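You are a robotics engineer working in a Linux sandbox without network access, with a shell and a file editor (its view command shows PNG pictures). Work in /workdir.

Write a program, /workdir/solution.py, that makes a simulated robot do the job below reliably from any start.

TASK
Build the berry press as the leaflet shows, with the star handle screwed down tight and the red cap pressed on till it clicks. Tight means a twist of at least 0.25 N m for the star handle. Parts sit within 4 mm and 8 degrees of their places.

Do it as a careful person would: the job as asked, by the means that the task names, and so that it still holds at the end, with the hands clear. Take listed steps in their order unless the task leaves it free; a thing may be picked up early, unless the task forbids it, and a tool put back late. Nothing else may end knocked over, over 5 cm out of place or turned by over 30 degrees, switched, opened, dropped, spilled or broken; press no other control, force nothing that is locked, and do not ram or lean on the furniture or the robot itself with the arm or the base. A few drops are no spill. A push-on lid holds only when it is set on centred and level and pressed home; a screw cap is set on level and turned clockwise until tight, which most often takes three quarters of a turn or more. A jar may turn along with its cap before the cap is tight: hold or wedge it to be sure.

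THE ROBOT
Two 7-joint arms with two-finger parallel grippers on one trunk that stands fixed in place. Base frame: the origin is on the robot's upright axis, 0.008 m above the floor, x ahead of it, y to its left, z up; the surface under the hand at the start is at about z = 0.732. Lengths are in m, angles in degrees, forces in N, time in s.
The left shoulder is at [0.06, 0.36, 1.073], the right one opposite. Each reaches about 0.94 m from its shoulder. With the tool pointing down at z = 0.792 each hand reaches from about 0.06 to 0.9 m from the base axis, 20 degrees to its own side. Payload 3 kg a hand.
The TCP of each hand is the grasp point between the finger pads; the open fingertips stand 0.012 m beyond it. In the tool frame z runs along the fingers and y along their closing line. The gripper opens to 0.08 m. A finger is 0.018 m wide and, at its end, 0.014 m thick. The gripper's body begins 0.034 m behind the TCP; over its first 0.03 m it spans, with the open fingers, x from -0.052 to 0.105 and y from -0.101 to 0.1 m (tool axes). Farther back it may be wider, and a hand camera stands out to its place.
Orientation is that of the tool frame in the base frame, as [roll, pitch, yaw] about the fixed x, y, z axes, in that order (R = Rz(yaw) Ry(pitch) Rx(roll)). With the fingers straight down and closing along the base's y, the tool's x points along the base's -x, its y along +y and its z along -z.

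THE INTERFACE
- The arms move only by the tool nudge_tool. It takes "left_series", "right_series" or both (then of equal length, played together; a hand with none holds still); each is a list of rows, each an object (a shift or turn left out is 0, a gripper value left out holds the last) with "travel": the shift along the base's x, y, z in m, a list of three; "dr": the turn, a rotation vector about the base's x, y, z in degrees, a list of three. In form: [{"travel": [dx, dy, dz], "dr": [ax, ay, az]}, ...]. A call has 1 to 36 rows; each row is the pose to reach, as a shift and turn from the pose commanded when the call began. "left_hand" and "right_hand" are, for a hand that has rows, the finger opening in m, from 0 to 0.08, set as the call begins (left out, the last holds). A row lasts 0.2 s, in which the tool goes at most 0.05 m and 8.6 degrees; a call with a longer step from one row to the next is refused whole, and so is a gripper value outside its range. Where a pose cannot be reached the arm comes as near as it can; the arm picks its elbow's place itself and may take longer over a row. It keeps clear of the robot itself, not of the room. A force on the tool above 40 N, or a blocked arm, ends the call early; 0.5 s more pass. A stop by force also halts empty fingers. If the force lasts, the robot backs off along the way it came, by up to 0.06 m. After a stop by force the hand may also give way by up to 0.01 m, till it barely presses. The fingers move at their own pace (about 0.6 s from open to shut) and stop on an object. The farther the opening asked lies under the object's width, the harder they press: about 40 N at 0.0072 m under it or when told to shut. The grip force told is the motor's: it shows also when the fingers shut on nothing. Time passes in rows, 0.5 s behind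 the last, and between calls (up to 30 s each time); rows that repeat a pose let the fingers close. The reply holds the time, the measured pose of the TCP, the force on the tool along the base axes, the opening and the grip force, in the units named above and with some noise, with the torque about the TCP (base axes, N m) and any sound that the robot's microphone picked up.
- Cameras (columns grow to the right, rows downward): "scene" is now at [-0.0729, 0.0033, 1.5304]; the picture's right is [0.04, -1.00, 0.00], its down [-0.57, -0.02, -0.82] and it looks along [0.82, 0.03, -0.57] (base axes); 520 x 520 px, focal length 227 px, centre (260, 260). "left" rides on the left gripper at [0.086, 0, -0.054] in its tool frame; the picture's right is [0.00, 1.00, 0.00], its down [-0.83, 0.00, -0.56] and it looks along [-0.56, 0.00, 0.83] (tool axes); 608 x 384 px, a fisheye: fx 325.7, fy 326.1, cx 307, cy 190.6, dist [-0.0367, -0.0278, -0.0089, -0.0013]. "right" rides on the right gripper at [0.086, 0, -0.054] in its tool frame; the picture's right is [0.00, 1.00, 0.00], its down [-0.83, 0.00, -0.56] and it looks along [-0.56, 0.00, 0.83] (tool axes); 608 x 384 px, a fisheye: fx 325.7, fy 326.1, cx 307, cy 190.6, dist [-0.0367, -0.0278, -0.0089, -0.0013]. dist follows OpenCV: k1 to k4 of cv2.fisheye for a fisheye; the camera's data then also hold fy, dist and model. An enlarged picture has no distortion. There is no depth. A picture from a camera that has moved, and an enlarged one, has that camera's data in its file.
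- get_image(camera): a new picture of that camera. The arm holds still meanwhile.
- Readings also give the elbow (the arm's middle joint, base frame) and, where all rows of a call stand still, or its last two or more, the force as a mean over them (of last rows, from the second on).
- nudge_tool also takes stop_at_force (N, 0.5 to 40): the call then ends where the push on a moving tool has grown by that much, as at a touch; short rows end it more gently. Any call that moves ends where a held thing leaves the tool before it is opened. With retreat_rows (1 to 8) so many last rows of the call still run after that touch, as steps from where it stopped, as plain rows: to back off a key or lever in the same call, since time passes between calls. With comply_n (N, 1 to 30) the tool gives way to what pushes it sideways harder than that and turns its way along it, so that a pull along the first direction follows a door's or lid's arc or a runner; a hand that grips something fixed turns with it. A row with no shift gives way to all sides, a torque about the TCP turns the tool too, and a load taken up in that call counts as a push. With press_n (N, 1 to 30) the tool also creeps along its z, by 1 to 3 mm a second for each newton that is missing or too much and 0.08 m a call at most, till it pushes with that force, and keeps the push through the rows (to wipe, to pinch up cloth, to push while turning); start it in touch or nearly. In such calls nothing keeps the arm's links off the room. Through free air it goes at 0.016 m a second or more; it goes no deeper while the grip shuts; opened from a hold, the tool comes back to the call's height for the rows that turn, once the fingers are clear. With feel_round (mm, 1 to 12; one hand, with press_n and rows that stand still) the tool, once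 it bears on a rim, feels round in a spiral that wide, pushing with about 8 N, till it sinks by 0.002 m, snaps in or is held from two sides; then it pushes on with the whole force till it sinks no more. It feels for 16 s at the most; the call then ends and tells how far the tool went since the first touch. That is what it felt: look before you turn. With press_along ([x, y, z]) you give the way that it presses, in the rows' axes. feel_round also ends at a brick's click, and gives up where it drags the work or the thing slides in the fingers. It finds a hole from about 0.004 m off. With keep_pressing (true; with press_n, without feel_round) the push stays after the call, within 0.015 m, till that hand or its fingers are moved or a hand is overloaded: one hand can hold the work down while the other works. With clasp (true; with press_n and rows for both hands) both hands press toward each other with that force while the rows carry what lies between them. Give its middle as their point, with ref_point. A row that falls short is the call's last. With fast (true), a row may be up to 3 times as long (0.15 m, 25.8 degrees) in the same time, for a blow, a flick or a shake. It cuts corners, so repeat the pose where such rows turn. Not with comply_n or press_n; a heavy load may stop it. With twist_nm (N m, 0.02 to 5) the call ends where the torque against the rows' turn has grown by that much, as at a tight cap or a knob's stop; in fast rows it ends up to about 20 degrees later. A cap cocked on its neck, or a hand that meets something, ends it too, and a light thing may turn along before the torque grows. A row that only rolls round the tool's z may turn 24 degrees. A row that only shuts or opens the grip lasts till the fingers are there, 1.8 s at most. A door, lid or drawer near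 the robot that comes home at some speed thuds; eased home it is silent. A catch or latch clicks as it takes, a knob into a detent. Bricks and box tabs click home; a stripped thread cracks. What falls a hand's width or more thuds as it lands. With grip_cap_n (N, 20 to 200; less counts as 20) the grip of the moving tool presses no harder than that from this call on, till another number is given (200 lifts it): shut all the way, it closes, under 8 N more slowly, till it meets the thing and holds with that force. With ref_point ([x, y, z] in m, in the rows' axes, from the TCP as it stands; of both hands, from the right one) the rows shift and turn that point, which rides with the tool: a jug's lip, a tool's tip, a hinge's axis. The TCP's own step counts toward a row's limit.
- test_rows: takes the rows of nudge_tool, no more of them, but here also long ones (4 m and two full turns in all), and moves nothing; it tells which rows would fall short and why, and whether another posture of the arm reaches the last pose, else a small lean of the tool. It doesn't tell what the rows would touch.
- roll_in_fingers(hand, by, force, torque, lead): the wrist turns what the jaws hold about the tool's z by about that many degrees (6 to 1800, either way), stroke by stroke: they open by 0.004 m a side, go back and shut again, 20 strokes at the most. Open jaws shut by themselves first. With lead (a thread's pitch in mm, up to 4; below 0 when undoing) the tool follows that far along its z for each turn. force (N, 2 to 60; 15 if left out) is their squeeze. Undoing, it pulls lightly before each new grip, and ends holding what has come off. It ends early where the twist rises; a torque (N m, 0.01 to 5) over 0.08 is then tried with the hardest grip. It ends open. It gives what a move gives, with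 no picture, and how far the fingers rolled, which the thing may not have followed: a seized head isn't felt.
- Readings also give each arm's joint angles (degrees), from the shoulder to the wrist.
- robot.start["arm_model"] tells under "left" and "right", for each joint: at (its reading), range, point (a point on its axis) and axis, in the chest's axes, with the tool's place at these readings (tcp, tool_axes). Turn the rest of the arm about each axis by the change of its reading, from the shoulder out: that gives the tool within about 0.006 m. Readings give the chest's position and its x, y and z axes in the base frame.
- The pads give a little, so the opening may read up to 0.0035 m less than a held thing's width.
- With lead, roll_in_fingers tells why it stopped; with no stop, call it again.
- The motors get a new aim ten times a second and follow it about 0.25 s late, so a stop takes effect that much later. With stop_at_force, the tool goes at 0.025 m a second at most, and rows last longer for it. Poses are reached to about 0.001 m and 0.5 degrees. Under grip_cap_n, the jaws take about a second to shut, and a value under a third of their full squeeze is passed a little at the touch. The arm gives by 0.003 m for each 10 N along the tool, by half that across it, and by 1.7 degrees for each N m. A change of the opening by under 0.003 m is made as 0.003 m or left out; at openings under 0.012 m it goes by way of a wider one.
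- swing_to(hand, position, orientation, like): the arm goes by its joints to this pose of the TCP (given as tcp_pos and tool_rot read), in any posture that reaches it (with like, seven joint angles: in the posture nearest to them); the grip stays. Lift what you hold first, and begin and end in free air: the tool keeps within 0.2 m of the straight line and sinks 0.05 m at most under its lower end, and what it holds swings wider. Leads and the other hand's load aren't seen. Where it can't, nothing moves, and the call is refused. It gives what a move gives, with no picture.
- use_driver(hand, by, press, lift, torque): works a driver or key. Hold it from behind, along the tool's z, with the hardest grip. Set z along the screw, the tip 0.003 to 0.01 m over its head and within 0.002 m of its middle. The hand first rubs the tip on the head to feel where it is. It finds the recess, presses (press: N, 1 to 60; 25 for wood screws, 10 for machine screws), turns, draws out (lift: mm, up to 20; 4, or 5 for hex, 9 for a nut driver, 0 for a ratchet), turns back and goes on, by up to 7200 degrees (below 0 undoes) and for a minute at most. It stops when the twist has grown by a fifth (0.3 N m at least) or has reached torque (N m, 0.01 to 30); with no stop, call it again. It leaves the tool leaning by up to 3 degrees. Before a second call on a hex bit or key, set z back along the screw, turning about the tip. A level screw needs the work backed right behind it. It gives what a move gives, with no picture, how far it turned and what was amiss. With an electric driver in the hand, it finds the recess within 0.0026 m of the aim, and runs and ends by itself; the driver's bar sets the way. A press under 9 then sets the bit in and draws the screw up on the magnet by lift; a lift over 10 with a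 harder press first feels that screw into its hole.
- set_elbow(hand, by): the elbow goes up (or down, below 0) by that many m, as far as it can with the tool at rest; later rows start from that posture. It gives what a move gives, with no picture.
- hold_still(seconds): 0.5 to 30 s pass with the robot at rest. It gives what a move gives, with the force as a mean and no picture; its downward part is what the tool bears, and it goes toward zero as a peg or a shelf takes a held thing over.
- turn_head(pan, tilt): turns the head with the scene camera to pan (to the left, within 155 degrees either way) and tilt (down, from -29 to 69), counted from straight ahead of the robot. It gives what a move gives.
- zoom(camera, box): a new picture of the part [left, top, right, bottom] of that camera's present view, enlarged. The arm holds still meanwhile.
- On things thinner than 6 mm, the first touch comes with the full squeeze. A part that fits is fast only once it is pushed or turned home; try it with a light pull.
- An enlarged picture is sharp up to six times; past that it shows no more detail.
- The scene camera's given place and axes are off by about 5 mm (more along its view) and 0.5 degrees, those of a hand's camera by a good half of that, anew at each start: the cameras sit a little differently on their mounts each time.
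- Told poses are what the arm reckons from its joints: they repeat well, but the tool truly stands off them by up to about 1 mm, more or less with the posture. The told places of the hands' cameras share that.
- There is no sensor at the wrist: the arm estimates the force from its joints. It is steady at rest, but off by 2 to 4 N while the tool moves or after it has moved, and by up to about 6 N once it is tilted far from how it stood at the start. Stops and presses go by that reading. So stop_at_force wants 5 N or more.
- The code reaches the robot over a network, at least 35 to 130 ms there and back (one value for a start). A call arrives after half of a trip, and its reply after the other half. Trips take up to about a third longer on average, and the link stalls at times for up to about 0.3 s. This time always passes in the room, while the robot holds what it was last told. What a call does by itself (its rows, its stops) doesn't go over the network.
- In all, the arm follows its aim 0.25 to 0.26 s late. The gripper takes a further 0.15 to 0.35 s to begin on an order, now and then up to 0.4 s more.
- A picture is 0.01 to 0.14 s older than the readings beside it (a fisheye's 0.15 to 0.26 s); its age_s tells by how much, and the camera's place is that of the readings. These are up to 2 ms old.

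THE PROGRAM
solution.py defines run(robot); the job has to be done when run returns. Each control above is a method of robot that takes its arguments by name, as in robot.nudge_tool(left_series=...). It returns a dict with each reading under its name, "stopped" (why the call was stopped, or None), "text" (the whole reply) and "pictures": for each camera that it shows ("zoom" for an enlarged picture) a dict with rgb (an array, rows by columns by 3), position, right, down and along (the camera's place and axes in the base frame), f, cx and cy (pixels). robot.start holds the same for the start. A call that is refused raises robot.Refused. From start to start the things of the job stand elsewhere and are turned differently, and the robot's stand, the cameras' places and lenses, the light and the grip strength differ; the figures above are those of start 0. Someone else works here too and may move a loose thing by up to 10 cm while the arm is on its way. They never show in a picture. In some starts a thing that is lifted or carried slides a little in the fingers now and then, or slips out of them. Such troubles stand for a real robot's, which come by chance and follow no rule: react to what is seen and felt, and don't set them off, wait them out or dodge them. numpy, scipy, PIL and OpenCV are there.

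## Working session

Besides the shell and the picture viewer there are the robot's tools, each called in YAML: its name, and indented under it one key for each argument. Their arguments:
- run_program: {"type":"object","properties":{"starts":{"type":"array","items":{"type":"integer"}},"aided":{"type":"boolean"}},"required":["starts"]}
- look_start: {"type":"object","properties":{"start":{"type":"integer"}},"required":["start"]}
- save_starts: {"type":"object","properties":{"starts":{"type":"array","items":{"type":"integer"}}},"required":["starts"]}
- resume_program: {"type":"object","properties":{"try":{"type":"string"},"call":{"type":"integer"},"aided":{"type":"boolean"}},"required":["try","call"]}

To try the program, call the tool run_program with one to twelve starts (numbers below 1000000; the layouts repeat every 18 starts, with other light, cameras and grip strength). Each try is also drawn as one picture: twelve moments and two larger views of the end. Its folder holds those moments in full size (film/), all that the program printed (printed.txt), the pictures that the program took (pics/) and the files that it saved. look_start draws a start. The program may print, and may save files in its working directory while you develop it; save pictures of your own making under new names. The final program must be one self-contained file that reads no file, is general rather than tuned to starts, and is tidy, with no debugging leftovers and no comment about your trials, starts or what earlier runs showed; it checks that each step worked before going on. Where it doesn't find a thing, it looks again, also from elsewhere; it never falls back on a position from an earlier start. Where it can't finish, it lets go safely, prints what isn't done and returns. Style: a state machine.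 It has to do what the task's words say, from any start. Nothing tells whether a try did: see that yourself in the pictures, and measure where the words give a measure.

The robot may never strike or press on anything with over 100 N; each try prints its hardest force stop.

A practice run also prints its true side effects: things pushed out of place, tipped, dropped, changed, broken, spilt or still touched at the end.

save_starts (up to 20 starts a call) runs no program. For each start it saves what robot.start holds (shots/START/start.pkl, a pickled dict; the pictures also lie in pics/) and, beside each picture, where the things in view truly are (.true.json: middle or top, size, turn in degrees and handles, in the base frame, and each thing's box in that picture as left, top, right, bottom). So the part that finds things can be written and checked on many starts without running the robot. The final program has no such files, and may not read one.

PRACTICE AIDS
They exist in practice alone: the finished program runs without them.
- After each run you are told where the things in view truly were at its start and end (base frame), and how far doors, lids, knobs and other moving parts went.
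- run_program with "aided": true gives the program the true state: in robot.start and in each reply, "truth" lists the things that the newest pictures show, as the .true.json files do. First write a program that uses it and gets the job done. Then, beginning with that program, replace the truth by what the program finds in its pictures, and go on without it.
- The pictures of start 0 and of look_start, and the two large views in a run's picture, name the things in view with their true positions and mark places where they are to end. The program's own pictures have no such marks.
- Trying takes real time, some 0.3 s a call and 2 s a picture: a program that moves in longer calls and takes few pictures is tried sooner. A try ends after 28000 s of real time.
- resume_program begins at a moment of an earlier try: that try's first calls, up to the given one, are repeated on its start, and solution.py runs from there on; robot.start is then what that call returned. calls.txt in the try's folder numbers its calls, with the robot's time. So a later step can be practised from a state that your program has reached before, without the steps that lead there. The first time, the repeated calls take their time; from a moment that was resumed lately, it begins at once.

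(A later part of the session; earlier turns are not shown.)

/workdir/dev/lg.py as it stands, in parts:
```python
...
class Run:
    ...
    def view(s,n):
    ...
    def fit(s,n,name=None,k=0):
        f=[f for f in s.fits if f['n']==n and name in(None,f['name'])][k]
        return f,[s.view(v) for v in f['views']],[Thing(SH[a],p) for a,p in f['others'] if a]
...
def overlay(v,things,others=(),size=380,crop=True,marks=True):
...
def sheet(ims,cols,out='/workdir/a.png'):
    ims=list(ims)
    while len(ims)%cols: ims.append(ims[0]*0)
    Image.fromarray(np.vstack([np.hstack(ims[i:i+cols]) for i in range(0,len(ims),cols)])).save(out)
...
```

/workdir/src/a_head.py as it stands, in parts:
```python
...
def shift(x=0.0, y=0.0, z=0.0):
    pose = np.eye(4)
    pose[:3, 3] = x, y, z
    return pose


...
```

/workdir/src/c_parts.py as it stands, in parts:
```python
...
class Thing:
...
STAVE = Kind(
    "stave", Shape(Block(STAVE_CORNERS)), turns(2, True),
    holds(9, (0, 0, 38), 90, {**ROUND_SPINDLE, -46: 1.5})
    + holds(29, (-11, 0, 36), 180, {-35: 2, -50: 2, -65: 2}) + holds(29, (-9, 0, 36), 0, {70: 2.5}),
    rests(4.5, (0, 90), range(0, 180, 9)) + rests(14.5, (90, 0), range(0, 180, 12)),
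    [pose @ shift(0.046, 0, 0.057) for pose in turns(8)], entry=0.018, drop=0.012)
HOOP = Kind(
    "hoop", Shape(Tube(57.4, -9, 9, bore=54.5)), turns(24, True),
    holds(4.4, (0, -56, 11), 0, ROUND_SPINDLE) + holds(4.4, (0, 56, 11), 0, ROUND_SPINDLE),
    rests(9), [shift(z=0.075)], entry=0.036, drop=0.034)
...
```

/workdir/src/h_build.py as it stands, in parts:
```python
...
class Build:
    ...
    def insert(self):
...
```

run_program:
  starts: [0,3,1,7,2,5]
  aided: true

```text
start 0: the program ran to its end; ended at 627 s after 353 calls; force stops 0; side effects: none; picture: runs/017_start0/film.png
truly, at the start (base frame, m): berry press pan middle [0.654, 0.003, 0.826], turned -84.0 degrees; oak stave middle [0.695, 0.153, 0.786], turned -84.0 degrees; oak stave middle [0.69, 0.205, 0.786], turned -84.0 degrees; oak stave middle [0.685, 0.257, 0.786], turned -84.0 degrees; oak stave middle [0.679, 0.308, 0.786], turned -84.0 degrees; oak stave middle [0.596, 0.143, 0.786], turned -84.0 degrees; oak stave middle [0.591, 0.195, 0.786], turned -84.0 degrees; oak stave middle [0.585, 0.246, 0.786], turned -84.0 degrees; oak stave middle [0.58, 0.298, 0.786], turned -84.0 degrees; basket hoop middle [0.734, -0.169, 0.75], turned -84.0 degrees; pressing plate middle [0.742, -0.358, 0.762], turned -84.0 degrees; spacer block middle [0.625, -0.408, 0.76], turned 82.0 degrees; thrust washer middle [0.616, -0.198, 0.746], turned 47.0 degrees; star handle middle [0.586, -0.315, 0.753], turned 3.0 degrees; spindle cap middle [0.532, 0.273, 0.751], turned -131.0 degrees; berry press leaflet middle [0.951, -0.24, 0.865], turned -78.0 degrees
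truly, at the end (base frame, m): berry press pan middle [0.654, 0.003, 0.826], turned -84.0 degrees; oak stave middle [0.62, -0.001, 0.798], turned 6.0 degrees; oak stave middle [0.694, 0.04, 0.798], turned -129.0 degrees; oak stave middle [0.685, 0.257, 0.786], turned -84.0 degrees; oak stave middle [0.692, 0.309, 0.789], turned -84.0 degrees; oak stave middle [0.712, 0.01, 0.798], turned 6.0 degrees; oak stave middle [0.637, -0.031, 0.798], turned -129.0 degrees; oak stave middle [0.701, -0.025, 0.798], turned 141.0 degrees; oak stave middle [0.67, -0.042, 0.798], turned 96.0 degrees; basket hoop middle [0.734, -0.169, 0.75], turned -84.0 degrees; pressing plate middle [0.742, -0.358, 0.762], turned -84.0 degrees; spacer block middle [0.625, -0.409, 0.76], turned 82.0 degrees; thrust washer middle [0.616, -0.198, 0.746], turned 47.0 degrees; star handle middle [0.586, -0.315, 0.753], turned 3.0 degrees; spindle cap middle [0.532, 0.273, 0.751], turned -131.0 degrees; press parts board middle [0.661, 0.004, 0.744], turned -84.0 degrees

start 3: the program ran to its end; ended at 534 s after 376 calls; force stops 0; side effects: none; picture: runs/017_start3/film.png
truly, at the start (base frame, m): berry press pan middle [0.696, 0.09, 0.827], turned -92.0 degrees; oak stave middle [0.757, 0.233, 0.787], turned -92.0 degrees; oak stave middle [0.759, 0.285, 0.787], turned -92.0 degrees; oak stave middle [0.76, 0.337, 0.787], turned -92.0 degrees; oak stave middle [0.762, 0.389, 0.787], turned -92.0 degrees; oak stave middle [0.657, 0.236, 0.787], turned -92.0 degrees; oak stave middle [0.659, 0.288, 0.787], turned -92.0 degrees; oak stave middle [0.66, 0.34, 0.787], turned -92.0 degrees; oak stave middle [0.662, 0.392, 0.787], turned -92.0 degrees; basket hoop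 middle [0.781, -0.109, 0.751], turned -7.0 degrees; pressing plate middle [0.713, -0.266, 0.763], turned -81.0 degrees; spacer block middle [0.575, -0.043, 0.764], turned 61.0 degrees; thrust washer middle [0.658, -0.078, 0.747], turned 77.0 degrees; star handle middle [0.593, -0.212, 0.754], turned 15.0 degrees; spindle cap middle [0.699, 0.318, 0.752], turned -85.0 degrees; berry press leaflet middle [0.964, -0.173, 0.865], turned -93.0 degrees
truly, at the end (base frame, m): berry press pan middle [0.696, 0.09, 0.827], turned -92.0 degrees; oak stave middle [0.663, 0.092, 0.799], turned -2.0 degrees; oak stave middle [0.739, 0.119, 0.799], turned -137.0 degrees; oak stave middle [0.709, 0.133, 0.799], turned -92.0 degrees; oak stave middle [0.752, 0.089, 0.799], turned 178.0 degrees; oak stave middle [0.739, 0.056, 0.799], turned -47.0 degrees; oak stave middle [0.674, 0.058, 0.799], turned 43.0 degrees; oak stave middle [0.706, 0.044, 0.799], turned 88.0 degrees; oak stave middle [0.677, 0.122, 0.799], turned -47.0 degrees; basket hoop middle [0.705, 0.085, 0.829], turned -11.0 degrees; pressing plate middle [0.713, -0.266, 0.763], turned -81.0 degrees; spacer block middle [0.575, -0.043, 0.764], turned 61.0 degrees; thrust washer middle [0.658, -0.078, 0.747], turned 77.0 degrees; star handle middle [0.593, -0.212, 0.754], turned 15.0 degrees; spindle cap middle [0.699, 0.318, 0.752], turned -85.0 degrees

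start 1: the program ran to its end; ended at 422 s after 327 calls; force stops 0; side effects: none; picture: runs/017_start1/film.png
truly, at the start (base frame, m): berry press pan middle [0.739, 0.089, 0.831], turned -86.0 degrees; oak stave middle [0.785, 0.238, 0.791], turned -86.0 degrees; oak stave middle [0.781, 0.29, 0.791], turned -86.0 degrees; oak stave middle [0.777, 0.342, 0.791], turned -86.0 degrees; oak stave middle [0.773, 0.394, 0.791], turned -86.0 degrees; oak stave middle [0.685, 0.231, 0.791], turned -86.0 degrees; oak stave middle [0.681, 0.283, 0.791], turned -86.0 degrees; oak stave middle [0.677, 0.335, 0.791], turned -86.0 degrees; oak stave middle [0.673, 0.386, 0.791], turned -86.0 degrees; basket hoop middle [0.814, -0.085, 0.755], turned -86.0 degrees; pressing plate middle [0.87, -0.23, 0.767], turned -37.0 degrees; spacer block middle [0.657, -0.06, 0.768], turned 113.0 degrees; thrust washer middle [0.71, -0.187, 0.751], turned 30.0 degrees; star handle middle [0.635, -0.309, 0.749], turned 26.0 degrees; spindle cap middle [0.63, 0.346, 0.756], turned -91.0 degrees; press parts board middle [0.746, 0.09, 0.748], turned -86.0 degrees
truly, at the end (base frame, m): berry press pan middle [0.739, 0.089, 0.831], turned -86.0 degrees; oak stave middle [0.786, 0.061, 0.803], turned -41.0 degrees; oak stave middle [0.781, 0.125, 0.803], turned -131.0 degrees; oak stave middle [0.721, 0.056, 0.803], turned -131.0 degrees; oak stave middle [0.797, 0.094, 0.803], turned -176.0 degrees; oak stave middle [0.755, 0.044, 0.803], turned -86.0 degrees; oak stave middle [0.681, 0.283, 0.791], turned -86.0 degrees; oak stave middle [0.748, 0.136, 0.803], turned -85.0 degrees; oak stave middle [0.705, 0.087, 0.803], turned 4.0 degrees; basket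 hoop middle [0.814, -0.085, 0.755], turned -86.0 degrees; pressing plate middle [0.87, -0.23, 0.767], turned -37.0 degrees; spacer block middle [0.657, -0.06, 0.768], turned 113.0 degrees; thrust washer middle [0.71, -0.187, 0.751], turned 30.0 degrees; star handle middle [0.635, -0.309, 0.749], turned 26.0 degrees; spindle cap middle [0.63, 0.346, 0.756], turned -91.0 degrees

start 7: the program ran to its end; ended at 546 s after 389 calls; force stops 0; side effects: none; picture: runs/017_start7/film.png
truly, at the start (base frame, m): berry press pan middle [0.703, -0.126, 0.835], turned -96.0 degrees; oak stave middle [0.775, 0.013, 0.795], turned -96.0 degrees; oak stave middle [0.78, 0.064, 0.795], turned -96.0 degrees; oak stave middle [0.786, 0.116, 0.795], turned -96.0 degrees; oak stave middle [0.791, 0.168, 0.795], turned -96.0 degrees; oak stave middle [0.675, 0.023, 0.795], turned -96.0 degrees; oak stave middle [0.681, 0.075, 0.795], turned -96.0 degrees; oak stave middle [0.686, 0.127, 0.795], turned -96.0 degrees; oak stave middle [0.692, 0.178, 0.795], turned -96.0 degrees; basket hoop middle [0.752, -0.345, 0.759], turned -40.0 degrees; pressing plate middle [0.739, -0.493, 0.771], turned -138.0 degrees; spacer block middle [0.619, -0.309, 0.772], turned -61.0 degrees; thrust washer middle [0.563, -0.373, 0.755], turned 103.0 degrees; star handle middle [0.571, -0.487, 0.762], turned 106.0 degrees; spindle cap middle [0.622, 0.256, 0.76], turned -2.0 degrees; press parts board middle [0.71, -0.126, 0.753], turned -96.0 degrees
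truly, at the end (base frame, m): berry press pan middle [0.619, -0.129, 0.835], turned -111.0 degrees; oak stave middle [0.649, -0.175, 0.807], turned 114.0 degrees; oak stave middle [0.671, -0.116, 0.808], turned -156.0 degrees; oak stave middle [0.612, -0.092, 0.808], turned -66.0 degrees; oak stave middle [0.646, -0.092, 0.808], turned -111.0 degrees; oak stave middle [0.589, -0.117, 0.808], turned 159.0 degrees; oak stave middle [0.588, -0.151, 0.807], turned -156.0 degrees; oak stave middle [0.614, -0.176, 0.807], turned 69.0 degrees; oak stave middle [0.674, -0.15, 0.807], turned -21.0 degrees; basket hoop middle [0.63, -0.137, 0.847], turned 1.0 degrees; pressing plate middle [0.739, -0.493, 0.771], turned -138.0 degrees; spacer block middle [0.619, -0.309, 0.772], turned -61.0 degrees; thrust washer middle [0.563, -0.373, 0.755], turned 103.0 degrees; star handle middle [0.571, -0.487, 0.762], turned 106.0 degrees; spindle cap middle [0.622, 0.256, 0.76], turned -2.0 degrees

start 2: the program ran to its end; ended at 544 s after 370 calls; force stops 0; side effects: none; picture: runs/017_start2/film.png
truly, at the start (base frame, m): berry press pan middle [0.654, -0.01, 0.833], turned 174.0 degrees; oak stave middle [0.725, 0.129, 0.793], turned -96.0 degrees; oak stave middle [0.731, 0.181, 0.793], turned -96.0 degrees; oak stave middle [0.736, 0.232, 0.793], turned -96.0 degrees; oak stave middle [0.742, 0.284, 0.793], turned -96.0 degrees; oak stave middle [0.625, 0.14, 0.793], turned -96.0 degrees; oak stave middle [0.631, 0.192, 0.793], turned -96.0 degrees; oak stave middle [0.637, 0.243, 0.793], turned -96.0 degrees; oak stave middle [0.643, 0.295, 0.793], turned -96.0 degrees; basket hoop middle [0.703, -0.218, 0.757], turned -94.0 degrees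; pressing plate middle [0.712, -0.403, 0.769], turned 155.0 degrees; spacer block middle [0.488, -0.309, 0.768], turned 148.0 degrees; thrust washer middle [0.598, -0.241, 0.753], turned 84.0 degrees; star handle middle [0.605, -0.324, 0.76], turned -87.0 degrees; spindle cap middle [0.688, 0.212, 0.758], turned 153.0 degrees; press parts board middle [0.659, -0.01, 0.75], turned -96.0 degrees
truly, at the end (base frame, m): berry press pan middle [0.654, -0.01, 0.833], turned 174.0 degrees; oak stave middle [0.609, -0.018, 0.805], turned 174.0 degrees; oak stave middle [0.625, 0.012, 0.805], turned 129.0 degrees; oak stave middle [0.689, 0.007, 0.805], turned -141.0 degrees; oak stave middle [0.657, 0.024, 0.805], turned -96.0 degrees; oak stave middle [0.648, -0.068, 0.805], turned -95.0 degrees; oak stave middle [0.619, -0.05, 0.805], turned -141.0 degrees; oak stave middle [0.697, -0.027, 0.805], turned -6.0 degrees; oak stave middle [0.682, -0.058, 0.805], turned 129.0 degrees; basket hoop middle [0.655, -0.022, 0.848], turned 124.0 degrees; pressing plate middle [0.712, -0.403, 0.769], turned 155.0 degrees; spacer block middle [0.488, -0.309, 0.768], turned 148.0 degrees; thrust washer middle [0.598, -0.241, 0.753], turned 84.0 degrees; star handle middle [0.605, -0.324, 0.76], turned -87.0 degrees; spindle cap middle [0.688, 0.212, 0.758], turned 153.0 degrees

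start 5: the program did not end by itself; ended at 469 s after 260 calls; force stops 0; side effects: none; picture: runs/017_start5/film.png
truly, at the start (base frame, m): berry press pan middle [0.651, -0.08, 0.826], turned -95.0 degrees; oak stave middle [0.721, 0.06, 0.786], turned -95.0 degrees; oak stave middle [0.725, 0.112, 0.786], turned -95.0 degrees; oak stave middle [0.73, 0.163, 0.786], turned -95.0 degrees; oak stave middle [0.734, 0.215, 0.786], turned -95.0 degrees; oak stave middle [0.621, 0.069, 0.786], turned -95.0 degrees; oak stave middle [0.626, 0.12, 0.786], turned -95.0 degrees; oak stave middle [0.63, 0.172, 0.786], turned -95.0 degrees; oak stave middle [0.635, 0.224, 0.786], turned -95.0 degrees; basket hoop middle [0.697, -0.264, 0.75], turned -95.0 degrees; pressing plate middle [0.653, -0.486, 0.759], turned 7.0 degrees; spacer block middle [0.585, -0.246, 0.763], turned -179.0 degrees; thrust washer middle [0.528, -0.239, 0.746], turned -169.0 degrees; star handle middle [0.697, -0.392, 0.753], turned -5.0 degrees; spindle cap middle [0.809, 0.247, 0.751], turned 83.0 degrees; berry press leaflet middle [0.893, -0.402, 0.865], turned -94.0 degrees
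truly, at the end (base frame, m): berry press pan middle [0.651, -0.08, 0.826], turned -95.0 degrees; oak stave middle [0.618, -0.076, 0.798], turned 175.0 degrees; oak stave middle [0.727, 0.119, 0.785], turned -95.0 degrees; oak stave middle [0.73, 0.163, 0.786], turned -95.0 degrees; oak stave middle [0.734, 0.215, 0.786], turned -95.0 degrees; oak stave middle [0.709, -0.085, 0.798], turned -5.0 degrees; oak stave middle [0.628, -0.11, 0.798], turned -140.0 degrees; oak stave middle [0.66, -0.127, 0.798], turned -95.0 degrees; oak stave middle [0.635, 0.224, 0.786], turned -95.0 degrees; basket hoop middle [0.697, -0.264, 0.75], turned -95.0 degrees; pressing plate middle [0.653, -0.486, 0.759], turned 7.0 degrees; spacer block middle [0.585, -0.245, 0.763], turned -179.0 degrees; thrust washer middle [0.528, -0.239, 0.746], turned -169.0 degrees; star handle middle [0.697, -0.392, 0.753], turned -5.0 degrees; spindle cap middle [0.809, 0.247, 0.751], turned 83.0 degrees
3  -62. ]
      #228 fit stave v1 q0.41 moved [ 1.3 -1.6 -0.3] [-2.7 -0.9  1.1] tilt 91/0 err [ 39.5  62.3 -41.3]
      #228 fit stave v1 q0.39 moved [-0.7  0.   0.1] [ 0.3 -8.9  3.7] tilt 89/0 err [  81.2 -139.8  -61.9]
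      #231 fit stave v1 q0.50 moved [-0.4  0.5  0.1] [ 0.3 -3.2  0.5] tilt 93/0 err [-31.   66.6 -40.9]
      #231 fit stave v1 q0.62 moved [0.3 0.4 0.1] [ 0.8 -7.4 -4.8] tilt 89/0 err [-60.7  41.1 -40.9]
      #231 fit stave v1 q0.55 moved [ 7.9 -0.1  0.6] [ 0.3 -6.3  7.5] tilt 89/0 err [-74.1  30.4 -39.4]
      #231 fit stave v1 q0.33 moved [1.2 0.1 0. ] [ 0.4 -9.  -5. ] tilt 89/0 err [-76.9 -37.7 -52.9]
      #238 fit stave v1 q0.38 moved [-0.6  0.   0.1] [ 0.1 -9.   3.8] tilt 89/0 err [  81.4 -139.8  -61.9]
      #238 fit stave v1 q0.33 moved [-0.5 -0.   0. ] [-0.8 -9.2  3.6] tilt 90/0 err [ 127.2 -133.7  -62. ]
      #238 fit stave v1 q0.37 moved [-0.5  0.1  0.1] [ 0.2 -9.2  3.8] tilt 89/0 err [ 129.  -113.7  -61.9]
      #238 fit stave v1 q0.32 moved [-0.6 -0.  -0. ] [-1.8 -9.3  3.8] tilt 91/0 err [ 125.7 -149.6  -62. ]
      #241 fit stave v1 q0.54 moved [ 6.8 -0.2 -0. ] [ 2.3  1.1 -5.2] tilt 92/0 err [-155.2 -272.4  -52. ]
      #241 fit stave v1 q0.64 moved [ 1.8 -0.6  0.1] [-1.1 -1.7  3.8] tilt 91/0 err [-144.9 -282.2  -52.9]
      #241 fit stave v1 q0.29 moved [ 1.9 -2.2  0.5] [7.1 4.8 2.2] tilt 95/0 err [-118.7 -306.2  -42.5]
      #241 fit stave v1 q0.30 moved [ 7.  -0.6  0.1] [ 0.  -2.9 -5. ] tilt 90/0 err [-78.9 -58.1 -39.9]
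      #244 fit stave v1 q0.13 moved [ 3.9 -0.7 -0. ] [ 3.4  5.9 -3.7] tilt 93/0 err [ 80.6  24.7 -43. ]
      #244 fit stave v1 q0.28 moved [-2.   0.2 -0. ] [ 0.1 -4.1 -4.6] tilt 90/0 err [ 70.8 -18.3 -43. ]
      #244 fit stave v1 q0.27 moved [-2.   0.2 -0. ] [ 0.1 -3.8 -4.8] tilt 90/0 err [ 69.4 -34.2 -43. ]
      #244 fit stave v1 q0.27 moved [-2.1  0.2 -0. ] [ 0.1 -3.8 -4.9] tilt 90/0 err [ 72.2  -2.4 -43. ]
      #247 fit stave v1 q0.50 moved [0.  0.1 0. ] [0.5 5.6 3.6] tilt 90/0 err [-97.3  60.4 -62. ]
      #247 fit stave v1 q0.32 moved [ 1.1 -0.1 -0.1] [-0.6  1.7  1.2] tilt 90/0 err [-107.2   29.   -52.1]
      #247 fit stave v1 q0.24 moved [-1.4  0.1  0.1] [0.5 1.  1.6] tilt 89/0 err [-43.   11.2 -52.9]
      #247 fit stave v1 q0.29 moved [-0.8  0.1  0. ] [ 0.   8.5 -3. ] tilt 90/0 err [-85.2  71.3 -52. ]
find: the stave is not to be seen
455.7 # 247 RECOVER stave r [  46  -21  -48  151  -22   46 -164] w 0.08 cpu 148 
462.4 # 249 FIND stave r [  45  -28  -45  147  -23   56 -162] w 0.08 cpu 148
```

```bash
cd /workdir; for s in 0 3 1 7 2 5; do echo == $s; grep -E "cpu" runs/017_start$s/printed.txt | tail -1; grep -E "^[a-z_]+: " runs/017_start$s/printed.txt; done; tail -5 runs/017_start5/calls.txt; ls -la runs/017_start5 runs/017_start0; ls -la --time-style=full-iso runs/017_start5/pics | tail -3;  ls -la --time-style=full-iso runs/017_start0/pics | tail -3
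```

```text
== 0
626.9 # 353 GIVE_UP stave l [ 141  -44 -108  116  -90   48  -97] w 0.0799 cpu 194 
pick: the stave is not in the fingers
approach: there is no way to take the stave to its seat
approach: there is no way to take the stave to its seat
approach: there is no way to take the stave to its seat
approach: there is no way to take the stave to its seat
approach: there is no way to take the stave to its seat
== 3
532.6 # 376 GIVE_UP hoop r [-27 -29   5 147   3  61 -24] w 0.0796 cpu 69 
inspect: the hoop sits 3 mm beside and 12 mm above its seat
approach: there is no way to take the hoop to its seat
approach: there is no way to take the hoop to its seat
approach: there is no way to take the hoop to its seat
approach: there is no way to take the hoop to its seat
approach: there is no way to take the hoop to its seat
== 1
420.8 # 327 GIVE_UP stave l [-21 -28   0 147   0  61 -22] w 0.0726 cpu 54 
insert: the stave caught on the way to its seat
approach: there is no way to take the stave to its seat
approach: there is no way to take the stave to its seat
approach: there is no way to take the stave to its seat
approach: there is no way to take the stave to its seat
approach: there is no way to take the stave to its seat
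approach: there is no way to take the stave to its seat
== 7
544.6 # 389 GIVE_UP hoop r [ 24 -38 -41 146 -26  67   1] w 0.0795 cpu 72 
insert: the stave caught on the way to its seat
insert: the stave caught on the way to its seat
insert: the stave caught on the way to its seat
insert: the stave caught on the way to its seat
insert: the stave caught on the way to its seat
insert: the stave caught on the way to its seat
inspect: the hoop sits 4 mm beside and 22 mm above its seat
approach: there is no way to take the hoop to its seat
approach: there is no way to take the hoop to its seat
approach: there is no way to take the hoop to its seat
approach: there is no way to take the hoop to its seat
approach: there is no way to take the hoop to its seat
== 2
543.6 # 370 GIVE_UP hoop r [ 104   44 -131  145   34   71  -50] w 0.0796 cpu 75 
inspect: the hoop sits 6 mm beside and 21 mm above its seat
inspect: the hoop sits 3 mm beside and 24 mm above its seat
approach: there is no way to take the hoop to its seat
approach: there is no way to take the hoop to its seat
approach: there is no way to take the hoop to its seat
approach: there is no way to take the hoop to its seat
== 5
462.4 # 249 FIND stave r [  45  -28  -45  147  -23   56 -162] w 0.08 cpu 148 
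pick: the stave is not in the fingers
find: the stave is not to be seen
find: the stave is not to be seen
256 469.1 s zoom
257 469.1 s zoom
258 469.2 s zoom
259 469.2 s zoom
260 469.3 s zoom
runs/017_start0:
total 1936
drwxr-xr-x  4 agent agent    4096 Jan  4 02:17 .
drwxr-xr-x 38 agent agent    4096 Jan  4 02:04 ..
-rw-r--r--  1 agent agent    7372 Jan  1  1970 calls.txt
drwxr-xr-x  2 agent agent    4096 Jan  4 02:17 film
-rw-r--r--  1 agent agent 1268825 Jan  1  1970 film.png
-rw-r--r--  1 agent agent  173872 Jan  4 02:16 fits.pkl
-rw-r--r--  1 agent agent  403400 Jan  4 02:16 log.pkl
drwxr-xr-x  2 agent agent   12288 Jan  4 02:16 pics
-rw-r--r--  1 agent agent   21155 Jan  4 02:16 printed.txt
-rw-r--r--  1 agent agent   68959 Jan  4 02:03 solution.py

runs/017_start5:
total 1360
drwxr-xr-x  4 agent agent    4096 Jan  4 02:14 .
drwxr-xr-x 38 agent agent    4096 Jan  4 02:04 ..
-rw-r--r--  1 agent agent    5451 Jan  1  1970 calls.txt
drwxr-xr-x  2 agent agent    4096 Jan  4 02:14 film
-rw-r--r--  1 agent agent 1272569 Jan  1  1970 film.png
drwxr-xr-x  2 agent agent   12288 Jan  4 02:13 pics
-rw-r--r--  1 agent agent   12898 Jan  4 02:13 printed.txt
-rw-r--r--  1 agent agent   68959 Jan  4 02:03 solution.py
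-rw-r--r-- 1 agent agent 254913 1970-01-01 00:00:00.000000000 +0000 298_zoom.png
-rw-r--r-- 1 agent agent    200 1970-01-01 00:00:00.000000000 +0000 299_zoom.json
-rw-r--r-- 1 agent agent 249328 1970-01-01 00:00:00.000000000 +0000 299_zoom.png
-rw-r--r-- 1 agent agent 341641 1970-01-01 00:00:00.000000000 +0000 391_left.png
-rw-r--r-- 1 agent agent    272 1970-01-01 00:00:00.000000000 +0000 395_left.json
-rw-r--r-- 1 agent agent 353107 1970-01-01 00:00:00.000000000 +0000 395_left.png
```

```bash
cd /workdir && free -m; cat /sys/fs/cgroup/memory.max /sys/fs/cgroup/memory.events /sys/fs/cgroup/memory.peak 2>&1; dmesg 2>&1 | tail -5; nproc; ulimit -a | grep -iE "mem|cpu"; grep -B8 -A3 "not in the fingers" runs/017_start0/printed.txt | cut -c1-200;  grep -B8 -A3 "not in the fingers" runs/017_start5/printed.txt | cut -c1-200; grep -B9 -A12 "caught" runs/017_start1/printed.txt | cut -c1-260
```

```text
               total        used        free      shared  buff/cache   available
Mem:            3984         347        3567          13         292        3637
Swap:              0           0           0
cat: /sys/fs/cgroup/memory.max: No such file or directory
cat: /sys/fs/cgroup/memory.events: No such file or directory
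cat: /sys/fs/cgroup/memory.peak: No such file or directory
bash: line 155: dmesg: command not found
2
max locked memory           (kbytes, -l) 8192
max memory size             (kbytes, -m) unlimited
cpu time                   (seconds, -t) unlimited
virtual memory              (kbytes, -v) unlimited
      #209 fit pan v2 q0.87 moved [ 0.4 -0.2  0.1] [-0.   0.   0.1] tilt 0/0 err [-0.4  0.3  0.4]
      #209 fit stave v2 q0.75 moved [-0.1 -0.1 -0.2] [-0.4 -0.   0.2] tilt 0/0 err [0.2 0.2 0.5]
      misfit [0.3 0.  0.1]
333.7 # 209 APPROACH stave r [ 66  38 -26 102 -44  47 -63] w 0.0799 cpu 41 
      #214 fit stave v1 q0.84 moved [ 0.  -0.2  1.2] [ 0.3 -0.   0.9] tilt 0/0 err [-0.7 -0.2  1.2]
      #217 fit stave v2 q0.70 moved [ 0.4 -0.4 -0.1] [-0.4  0.2 -0.1] tilt 0/0 err [-0.3 -0.6  1.1]
349.2 # 217 PICK stave l [-20  73  52  49 -32 118  27] w 0.0372 cpu 42 cost 1.92 lift 0 hold 0
    358.1 # 221 nudge_tool stopped in row 8 (left hand): the held thing left the tool; the commanded pose is now the measured one ['stopped in row 8 (left hand): the held thing left the tool; the comm
pick: the stave is not in the fingers
358.1 # 221 RECOVER stave l [-19  75  52  46 -33 118  26] w 0.0 cpu 42 
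361.3 # 223 FIND stave l [-19  71  53  45 -31 122  27] w 0.006 cpu 42 
    361.3 # 224 test_rows None ['left hand would fall short: row 3, 4, 5, 6, 7, 8 (row 3: the arm is stretched; short by 0.021 m and 0.0 degrees; another posture of the arm reaches the last pose)'] No
      #152 fit pan v2 q0.84 moved [-0.   0.1 -0. ] [-0.  0.  0.] tilt 0/0 err [ 0.5  0.2 -0.2]
      #152 fit stave v2 q0.81 moved [-0.2 -0.  -0.1] [-0.1  0.4  0. ] tilt 1/0 err [-0.8 -0.8  0.1]
      misfit [0.4 0.3 0.6]
232.4 # 152 APPROACH stave r [ 69  40 -32  96 -10  75 -46] w 0.08 cpu 36 
      #155 fit stave v1 q0.92 moved [-1.5  1.4  0.8] [-0.5 -0.   0.6] tilt 1/0 err [ 0.1 -1.2  0.3]
      #158 fit stave v2 q0.76 moved [0.  0.1 0.4] [-0.1  0.1  0. ] tilt 1/0 err [ 0.2 -1.1  0.7]
240.0 # 158 PICK stave r [ 66  60 -40  82 -41  16 -85] w 0.0372 cpu 37 cost 0.82 lift 0 hold 1
    247.8 # 162 nudge_tool stopped in row 5 (right hand): the held thing left the tool; the commanded pose is now the measured one ['stopped in row 5 (right hand): the held thing left the tool; the co
pick: the stave is not in the fingers
247.8 # 162 RECOVER stave r [ 65  62 -39  80 -42  16 -84] w 0.0 cpu 37 
251.1 # 164 FIND stave r [ 65  56 -38  83 -42  18 -88] w 0.0061 cpu 37 
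      #180 fit stave v1 q0.21 moved [-2.2  0.5 -0.1] [-0.8 -0.6  3.5] tilt 91/0 err [ 59.5 -30.  -41.1]
326.8 # 211 PICK stave l [  30   44  -32  111  -26  -19 -133] w 0.0374 cpu 43 cost 1.97 lift 0 hold 0
      #216 fit stave v1 q0.92 moved [-0.4  0.1 -0.4] [ 0.  -0.5  0.3] tilt 1/1 err [ 0.3 -0.1 -0.1]
335.5 # 216 CARRY stave l [  32   47  -33  110  -25  -20 -132] w 0.009 cpu 43 
      #220 fit stave v1 q0.89 moved [-2.1  0.2 -2.6] [ 0.2 -4.7  0.3] tilt 5/0 err [-1.4  2.7 -0.8]
      #220 fit pan v1 q0.86 moved [ 0.  -0.2  0.2] [ 0.  -0.  -0.1] tilt 0/0 err [ 0.4 -0.9  0.2]
      #222 fit stave v1 q0.89 moved [-0.  -0.2 -0.4] [ 0.  -0.2 -0.3] tilt 0/5 err [-2.4  2.3 -0.2]
      #222 fit pan v1 q0.90 moved [-0.3  0.5  0.1] [-0.   0.  -0.2] tilt 0/0 err [ 0.2 -0.3  0.2]
351.1 # 223 INSERT stave l [ 38  46 -23  93 112  28  66] w 0.009 cpu 44 cost 2.05 lift 5 hold 0
    352.8 # 224 nudge_tool stopped in row 5 (left hand): the force on the tool changed by as much as was asked; the commanded pose now lies on the row's line, as far along as the tool got ["stopped in row 5 (left hand): the force on the tool changed by as much
insert: the stave caught on the way to its seat
354.0 # 225 RECOVER stave l [ 38  46 -23  94 112  28  66] w 0.009 cpu 44 
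354.0 # 225 CARRY stave l [ 38  46 -23  94 112  28  66] w 0.009 cpu 44 
      #227 fit stave v1 q0.94 moved [ 2.2 -0.3  2.9] [-0.1  4.7  0.1] tilt 5/5 err [ 1.1  0.1 -0.2]
      #227 fit pan v1 q0.91 moved [0.1 0.1 0. ] [0.  0.  0.1] tilt 0/0 err [0.3 0.8 0.3]
      #229 fit stave v1 q0.93 moved [-0.1  0.1 -0.1] [-0.1  0.  -0. ] tilt 0/0 err [ 1.  -0.3  0. ]
      #229 fit pan v1 q0.85 moved [ 0.1 -0.3  0.2] [ 0.  -0.  -0.1] tilt 0/0 err [0.4 0.5 0.4]
358.3 # 230 INSERT stave l [ 39  46 -24  93 102  26  76] w 0.009 cpu 45 cost 1.40 lift 1 hold 0
365.3 # 233 INSPECT stave l [ 42  38 -27  97  91  26  86] w 0.016 cpu 45 
      misfit [0.5 0.5 0.3]
      #239 fit pan v2 q0.87 moved [-0.2 -0.1 -0. ] [-0.   0.   0.2] tilt 0/0 err [0.2 0.4 0.4]
      #239 fit stave v2 q0.81 moved [-0.1 -0.5 -0.2] [-0.3  0.2  0.2] tilt 0/0 err [0.4 0.1 0.4]
      misfit [0.1 0.  0.1]
```

```bash
cd /workdir && for s in 3 7 2; do grep -A19 -m1 "APPROACH hoop" runs/017_start$s/printed.txt | cut -c1-200; done; python - <<'E'
import sys;sys.path.insert(0,'dev')
from lg import *
ims=[]
for s in (3,7,2):
    R=Run(f'017_start{s}')
    for st in('carry','inspect'):
        f=[f for f in R.fits if f['name']=='hoop' and f['state']==st][0]
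        f,V,O=R.fit(f['n'],'hoop');ims+=[overlay(v,[Thing(HOOP.shape,f['pose'])],O,450,marks=st=='carry') for v in V]
sheet(ims,3)
E
```

```text
448.3 # 272 APPROACH hoop l [  48   27  -33  121   24   18 -181] w 0.0796 cpu 49 
      #278 fit hoop v1 q0.83 moved [ 3.2 -1.3 -1.5] [ 0.6  0.3 -0. ] tilt 0/0 err [-0.6 -1.3  0.9]
      #281 fit hoop v2 q0.83 moved [ 0.4 -0.  -0.6] [ 0.3 -0.3  0. ] tilt 1/0 err [-0.3 -1.3  0.3]
467.8 # 281 PICK hoop r [  8  48  20  93 -82  55 -54] w 0.0326 cpu 52 cost 0.49 lift 0 hold 0
      #286 fit hoop v1 q0.92 moved [1.5 0.5 2.1] [-0.7 -1.4  0. ] tilt 2/0 err [1.3 0.3 0.2]
477.3 # 286 CARRY hoop r [  9  50  18  92 -83  54 -53] w 0.0044 cpu 52 
      #289 fit hoop v1 q0.92 moved [ 0.5  0.4 -0.7] [0.  0.1 0.1] tilt 0/2 err [ 0.6 -0.6  0.6]
      #289 fit pan v1 q0.84 moved [-0.2  0.6 -0. ] [-0.  -0.   0.1] tilt 0/0 err [-0.4  0.3  0.2]
      #291 fit hoop v1 q0.85 moved [-0.1  0.3  0.1] [-0.1 -0.  -0.1] tilt 0/2 err [ 0.4 -0.4  0.2]
      #291 fit pan v1 q0.85 moved [ 0.1 -0.3 -0.1] [ 0.  -0.  -0.1] tilt 0/0 err [-0.3  0.   0.1]
484.5 # 292 INSERT hoop r [ 27  53  25  78 -73  75 -55] w 0.0044 cpu 53 cost 2.86 lift 34 hold 0
490.0 # 295 INSPECT hoop r [ 25  46  29  79 -70  79 -59] w 0.0114 cpu 53 
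      misfit [ 0.  33.5  0.2]
      #301 fit pan v2 q0.83 moved [ 0.3 -0.2 -0. ] [ 0.   0.  -0.3] tilt 0/0 err [-0.1 -0.1  0.1]
      #301 fit hoop v2 q0.76 moved [-2.2 -1.7  1.6] [ 1.6 -1.4  0. ] tilt 2/12 err [ 0.5  2.9 -0.2]
      misfit [ 2.9 11.7  1.9]
inspect: the hoop sits 3 mm beside and 12 mm above its seat
494.6 # 301 RECOVER hoop r [ 17  40  32  97 -74  61 -63] w 0.0796 cpu 54 
498.2 # 303 FIND hoop r [ 16  35  33  98 -70  63 -67] w 0.0796 cpu 54 
504.5 # 316 APPROACH hoop r [-26 -29   5 148   2  61 -23] w 0.0796 cpu 64 
464.6 # 297 APPROACH hoop l [  55   34  -19  109  -63   -3 -103] w 0.0799 cpu 52 
      #303 fit hoop v1 q0.92 moved [-1.1  0.5 -1.4] [ 0.7 -0.2  0. ] tilt 0/0 err [-0.1  0.3 -0.9]
      #306 fit hoop v2 q0.91 moved [ 0.1 -0.5  0.5] [0.6 0.3 0. ] tilt 1/0 err [ 0.  -0.1 -0.4]
483.4 # 306 PICK hoop r [ 15  54 -35  85  66  89  33] w 0.032 cpu 64 cost 0.39 lift 0 hold 2
      #311 fit hoop v1 q0.97 moved [2.8 0.1 0.8] [ 0.2 -1.7 -0.4] tilt 1/0 err [ 0.8 -0.3 -0.1]
492.7 # 311 CARRY hoop r [ 14  56 -34  84  67  88  32] w 0.004 cpu 64 
      #314 fit hoop v1 q0.94 moved [ 0.6 -0.2  0.4] [ 0.1 -0.4 -0.2] tilt 1/1 err [0.1 0.7 0.1]
      #314 fit pan v1 q0.83 moved [0.4 0.8 0.1] [-0.  -0.   0.2] tilt 0/0 err [ 0.7  0.7 -0.5]
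498.3 # 315 INSERT hoop r [ 33  44 -31  92  48  96  23] w 0.004 cpu 65 cost 2.58 lift 34 hold 2
503.9 # 318 INSPECT hoop r [ 34  37 -34  91  45 102  26] w 0.0112 cpu 65 
      misfit [ 0.9 34.5  0.1]
      #324 fit pan v2 q0.73 moved [-0.2 -0.4  0.2] [-0.  -0.   0.2] tilt 0/0 err [ 0.4  0.3 -0.3]
      #324 fit hoop v2 q0.93 moved [-1.4 -3.5 12.2] [ 3.4 -1.1  0. ] tilt 4/5 err [-0.2 -0.   0.1]
      misfit [ 4.1 22.4  3.5]
inspect: the hoop sits 4 mm beside and 22 mm above its seat
508.7 # 324 RECOVER hoop r [ 28  47 -34  84  47 103  21] w 0.0795 cpu 66 
512.5 # 326 FIND hoop r [ 28  42 -35  83  45 106  24] w 0.0795 cpu 66 
516.5 # 337 APPROACH hoop r [ 23 -37 -40 146 -25  67   0] w 0.0795 cpu 67 
approach: there is no way to take the hoop to its seat
516.5 # 337 RECOVER hoop r [ 23 -37 -40 146 -25  67   0] w 0.0795 cpu 67 
402.6 # 253 APPROACH hoop l [  0  35  46 109 -88  44 -78] w 0.0792 cpu 47 
      #259 fit hoop v1 q0.91 moved [ 2.2 -0.1 -0.1] [0.6 0.1 0. ] tilt 0/0 err [-0.4  0.  -1.2]
      #262 fit hoop v2 q0.91 moved [ 0.1 -0.3  0.5] [0.3 0.  0. ] tilt 1/0 err [-0.3 -0.3 -0.7]
420.5 # 262 PICK hoop r [ 39  51 -46 102  79  86  32] w 0.0324 cpu 50 cost 0.44 lift 0 hold 2
      #267 fit hoop v1 q0.97 moved [ 2.6 -0.1  1.7] [ 0.5 -1.6 -0.1] tilt 1/0 err [0.4 0.1 0.4]
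429.6 # 267 CARRY hoop r [ 38  53 -44 101  80  86  31] w 0.0048 cpu 50 
      #270 fit hoop v1 q0.94 moved [ 0.5 -0.4  0.2] [ 0.1 -0.7 -0.3] tilt 1/1 err [-0.1  0.1  1. ]
      #270 fit pan v1 q0.89 moved [ 0.3  0.8 -0. ] [-0.  -0.   0.1] tilt 0/0 err [-0.2 -0.5  0.1]
434.8 # 271 INSERT hoop r [ 48  49 -42  91  70  93  35] w 0.0048 cpu 51 cost 2.65 lift 34 hold 2
440.6 # 274 INSPECT hoop r [ 50  42 -45  92  66  96  40] w 0.0116 cpu 51 
      misfit [ 0.5 34.4  0.2]
      #280 fit pan v2 q0.76 moved [0.1 0.  0.1] [-0.   0.  -0.1] tilt 0/0 err [-0.1 -0.5  0.1]
      #280 fit hoop v2 q0.95 moved [-6.3 -1.  10.7] [-1.  -5.4 -0. ] tilt 6/7 err [ 0.5 -0.   0.1]
      misfit [ 6.3 21.   5.7]
inspect: the hoop sits 6 mm beside and 21 mm above its seat
445.1 # 280 RECOVER hoop r [ 45  48 -44  91  67  97  33] w 0.0798 cpu 52 
448.8 # 282 FIND hoop r [ 45  43 -46  91  64  99  36] w 0.0798 cpu 52 
453.1 # 293 APPROACH hoop r [ 35 -45 -50 145 -35  72   8] w 0.0798 cpu 53 
      #296 fit hoop v1 q0.92 moved [-0.3  0.1 -1.3] [ 0.2 -0.2  0. ] tilt 6/7 err [ 0.2  0.1 -1.2]
      #299 fit hoop v2 q0.91 moved [ 0.3  0.2 -0.4] [ 0.2 -0.2  0. ] tilt 6/7 err [ 0.5  0.3 -1.6]
```

View /workdir/a.png

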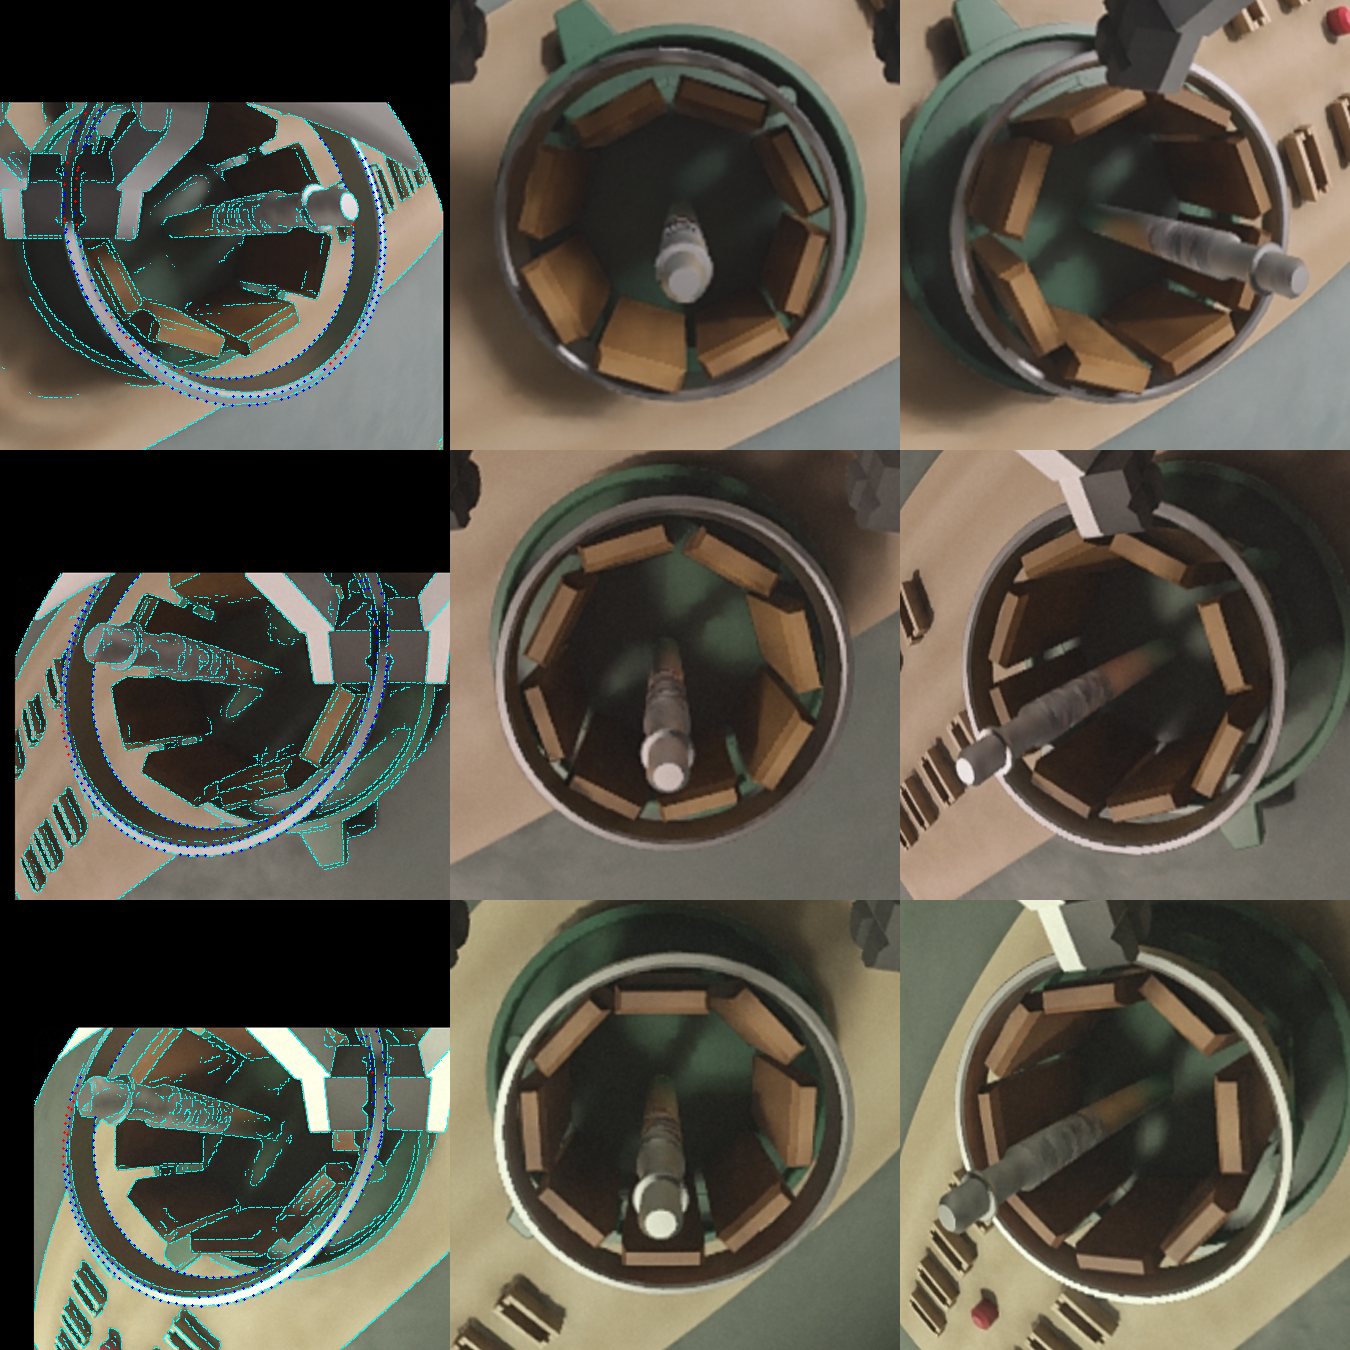

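```bash
cd /workdir && python - <<'E'
import sys;sys.path.insert(0,'dev')
from lg import *
R=Run('017_start0')
ns=[n for n in R.log if n>221][:40];print([(n,R.log[n]['cam']) for n in ns if 'zoom' not in R.log[n]['file']])
l=R.log[ns[0]];print([t for t in l['truth'] if 'stave' in t['name'] and t['centre'][1]>.2])
f=[f for f in R.fits if f['n']>221 and f['name']=='stave'];print([(x['n'],round(x['q'],2),x['pose'][:3,3].round(3).tolist()) for x in f[:22]])
v=R.view(f[0]['n']);t=Thing(STAVE.shape,shift(.692,.309,.789))
ims=[overlay(v,[t],size=450,marks=False)]
fs=sorted(glob.glob('runs/017_start5/pics/*_left.png'));print(fs[-8:])
for x in fs[-4:-2]: ims.append(cv2.resize(np.array(Image.open(x).convert('RGB'))[::-1,::-1],(712,450)))
Image.fromarray(np.hstack(ims)).save('a.png')
E
grep -B7 -A2 "caught" runs/017_start7/printed.txt | grep -vE "fit pan|CARRY|RECOVER" | sed 's/stopped in row \([0-9]*\) (.* hand): the force.*\] \[\(.*\)\] \[/row \1 [\2] [/' | cut -c1-200 | head -40
```

```text
[(233, 'scene'), (247, 'left'), (250, 'left'), (253, 'left'), (258, 'scene'), (272, 'left'), (275, 'left'), (278, 'left'), (283, 'scene'), (297, 'left')]
[{'name': 'oak stave', 'centre': [0.685, 0.257, 0.786], 'size': [0.009, 0.029, 0.09], 'yaw': -84.0, 'tilt': 0, 'foot_top_z': [0.741, 0.831]}, {'name': 'oak stave', 'centre': [0.692, 0.309, 0.789], 'size': [0.009, 0.029, 0.09], 'yaw': -84.0, 'tilt': 20, 'foot_top_z': [0.741, 0.836]}]
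[(243, np.float64(0.93), [0.684, 0.256, 0.786]), (243, np.float64(0.69), [0.83, -0.095, 0.738]), (243, np.float64(0.47), [0.801, -0.093, 0.756]), (243, np.float64(0.37), [0.828, -0.109, 0.737]), (243, np.float64(0.44), [0.822, -0.07, 0.747]), (247, np.float64(0.39), [0.703, 0.383, 0.745]), (247, np.float64(0.31), [0.734, 0.36, 0.746]), (247, np.float64(0.34), [0.715, 0.359, 0.745]), (247, np.float64(0.34), [0.705, 0.307, 0.755]), (250, np.float64(0.3), [0.58, -0.012, 0.755]), (250, np.float64(0.28), [0.537, -0.064, 0.756]), (250, np.float64(0.0), [0.583, 0.009, 0.745]), (250, np.float64(0.33), [0.535, -0.04, 0.756]), (253, np.float64(0.79), [0.692, 0.343, 0.746]), (253, np.float64(0.29), [0.827, -0.198, 0.736]), (253, np.float64(0.4), [0.821, -0.146, 0.736]), (253, np.float64(0.45), [0.823, -0.17, 0.737]), (268, np.float64(0.93), [0.684, 0.256, 0.786]), (268, np.float64(0.0), [0.692, 0.343, 0.746]), (268, np.float64(0.0), [0.692, 0.343, 0.746]), (268, np.float64(0.7), [0.83, -0.095, 0.738]), (268, np.float64(0.42), [0.797, -0.093, 0.755])]
['runs/017_start5/pics/210_left.png', 'runs/017_start5/pics/214_left.png', 'runs/017_start5/pics/217_left.png', 'runs/017_start5/pics/221_left.png', 'runs/017_start5/pics/258_left.png', 'runs/017_start5/pics/261_left.png', 'runs/017_start5/pics/264_left.png', 'runs/017_start5/pics/268_left.png']
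163.7 # 97 PICK stave r [ 60  46 -29  94 -71  20 -65] w 0.0373 cpu 29 cost 0.99 lift 0 hold 1
      #102 fit stave v1 q0.90 moved [ 0.2 -0.1 -0.5] [ 0.  -0.5  0.1] tilt 1/0 err [ 1.1 -0.1 -0.4]
      #105 fit stave v1 q0.93 moved [ 1.  -0.   1.4] [0.1 2.2 0. ] tilt 2/1 err [ 1.9 -2.9 -0. ]
179.3 # 106 INSERT stave r [ 61  33 -29 115 -44  57 -47] w 0.0089 cpu 30 cost 0.58 lift 1 hold 1
    180.8 # 107 nudge_tool row 4 [0.5912, -0.1524, 0.8626] [-1.4, 0.2, -0.8] 0.0089
insert: the stave caught on the way to its seat
      #110 fit stave v1 q0.95 moved [-0.1 -0.1  0.3] [ 0.   0.  -0.1] tilt 0/2 err [ 1.6 -2.7 -0.6]
184.9 # 111 INSERT stave r [ 61  33 -29 115 -45  57 -46] w 0.0089 cpu 30 cost 0.57 lift 1 hold 1
    186.4 # 112 nudge_tool row 4 [0.5906, -0.1527, 0.8626] [-2.4, 2.4, -0.5] 0.0089
insert: the stave caught on the way to its seat
      #115 fit stave v1 q0.95 moved [0.  0.1 0. ] [-0.   0.1  0.1] tilt 0/2 err [ 1.6 -3.3 -0.3]
190.6 # 116 INSERT stave r [ 60  33 -28 115 -45  57 -47] w 0.0089 cpu 31 cost 0.57 lift 1 hold 1
    192.0 # 117 nudge_tool row 4 [0.5902, -0.1526, 0.8627] [-0.9, 2.1, -0.4] 0.0089
insert: the stave caught on the way to its seat
      #120 fit stave v1 q0.92 moved [-0.6 -0.2  0.1] [ 0.1 -0.  -0.2] tilt 0/2 err [ 2.1 -2.2 -1.1]
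196.1 # 121 INSERT stave r [ 60  33 -28 115 -45  57 -47] w 0.0089 cpu 31 cost 0.56 lift 1 hold 1
    197.5 # 122 nudge_tool row 4 [0.5905, -0.1527, 0.8629] [-1.7, 1.5, -0.9] 0.0089
insert: the stave caught on the way to its seat
--
      #175 fit stave v1 q0.95 moved [ 0.5 -0.1  1.3] [ 0.   2.1 -0.1] tilt 2/1 err [-0.1 -2.5 -0.3]
      #177 fit stave v1 q0.93 moved [-0.4  0.   0.1] [ 0.2  0.1 -0. ] tilt 0/1 err [ 0.1 -2.4 -0.8]
287.0 # 178 INSERT stave r [ 51  51 -23  80 -13  95 -36] w 0.0089 cpu 38 cost 0.62 lift 1 hold 1
    288.7 # 179 nudge_tool row 6 [0.5879, -0.119, 0.8593] [-2.9, 0.5, -4.4] 0.0089
insert: the stave caught on the way to its seat
      #182 fit stave v1 q0.90 moved [-0.1 -0.1  0.2] [-0.  -0.1  0. ] tilt 0/1 err [ 0.1 -2.8 -0.9]
292.8 # 183 INSERT stave r [ 51  51 -23  79 -13  96 -35] w 0.0089 cpu 39 cost 0.62 lift 1 hold 1
    294.5 # 184 nudge_tool row 5 [0.5885, -0.1179, 0.8595] [-2.6, 1.2, -1.6] 0.0089
insert: the stave caught on the way to its seat
```

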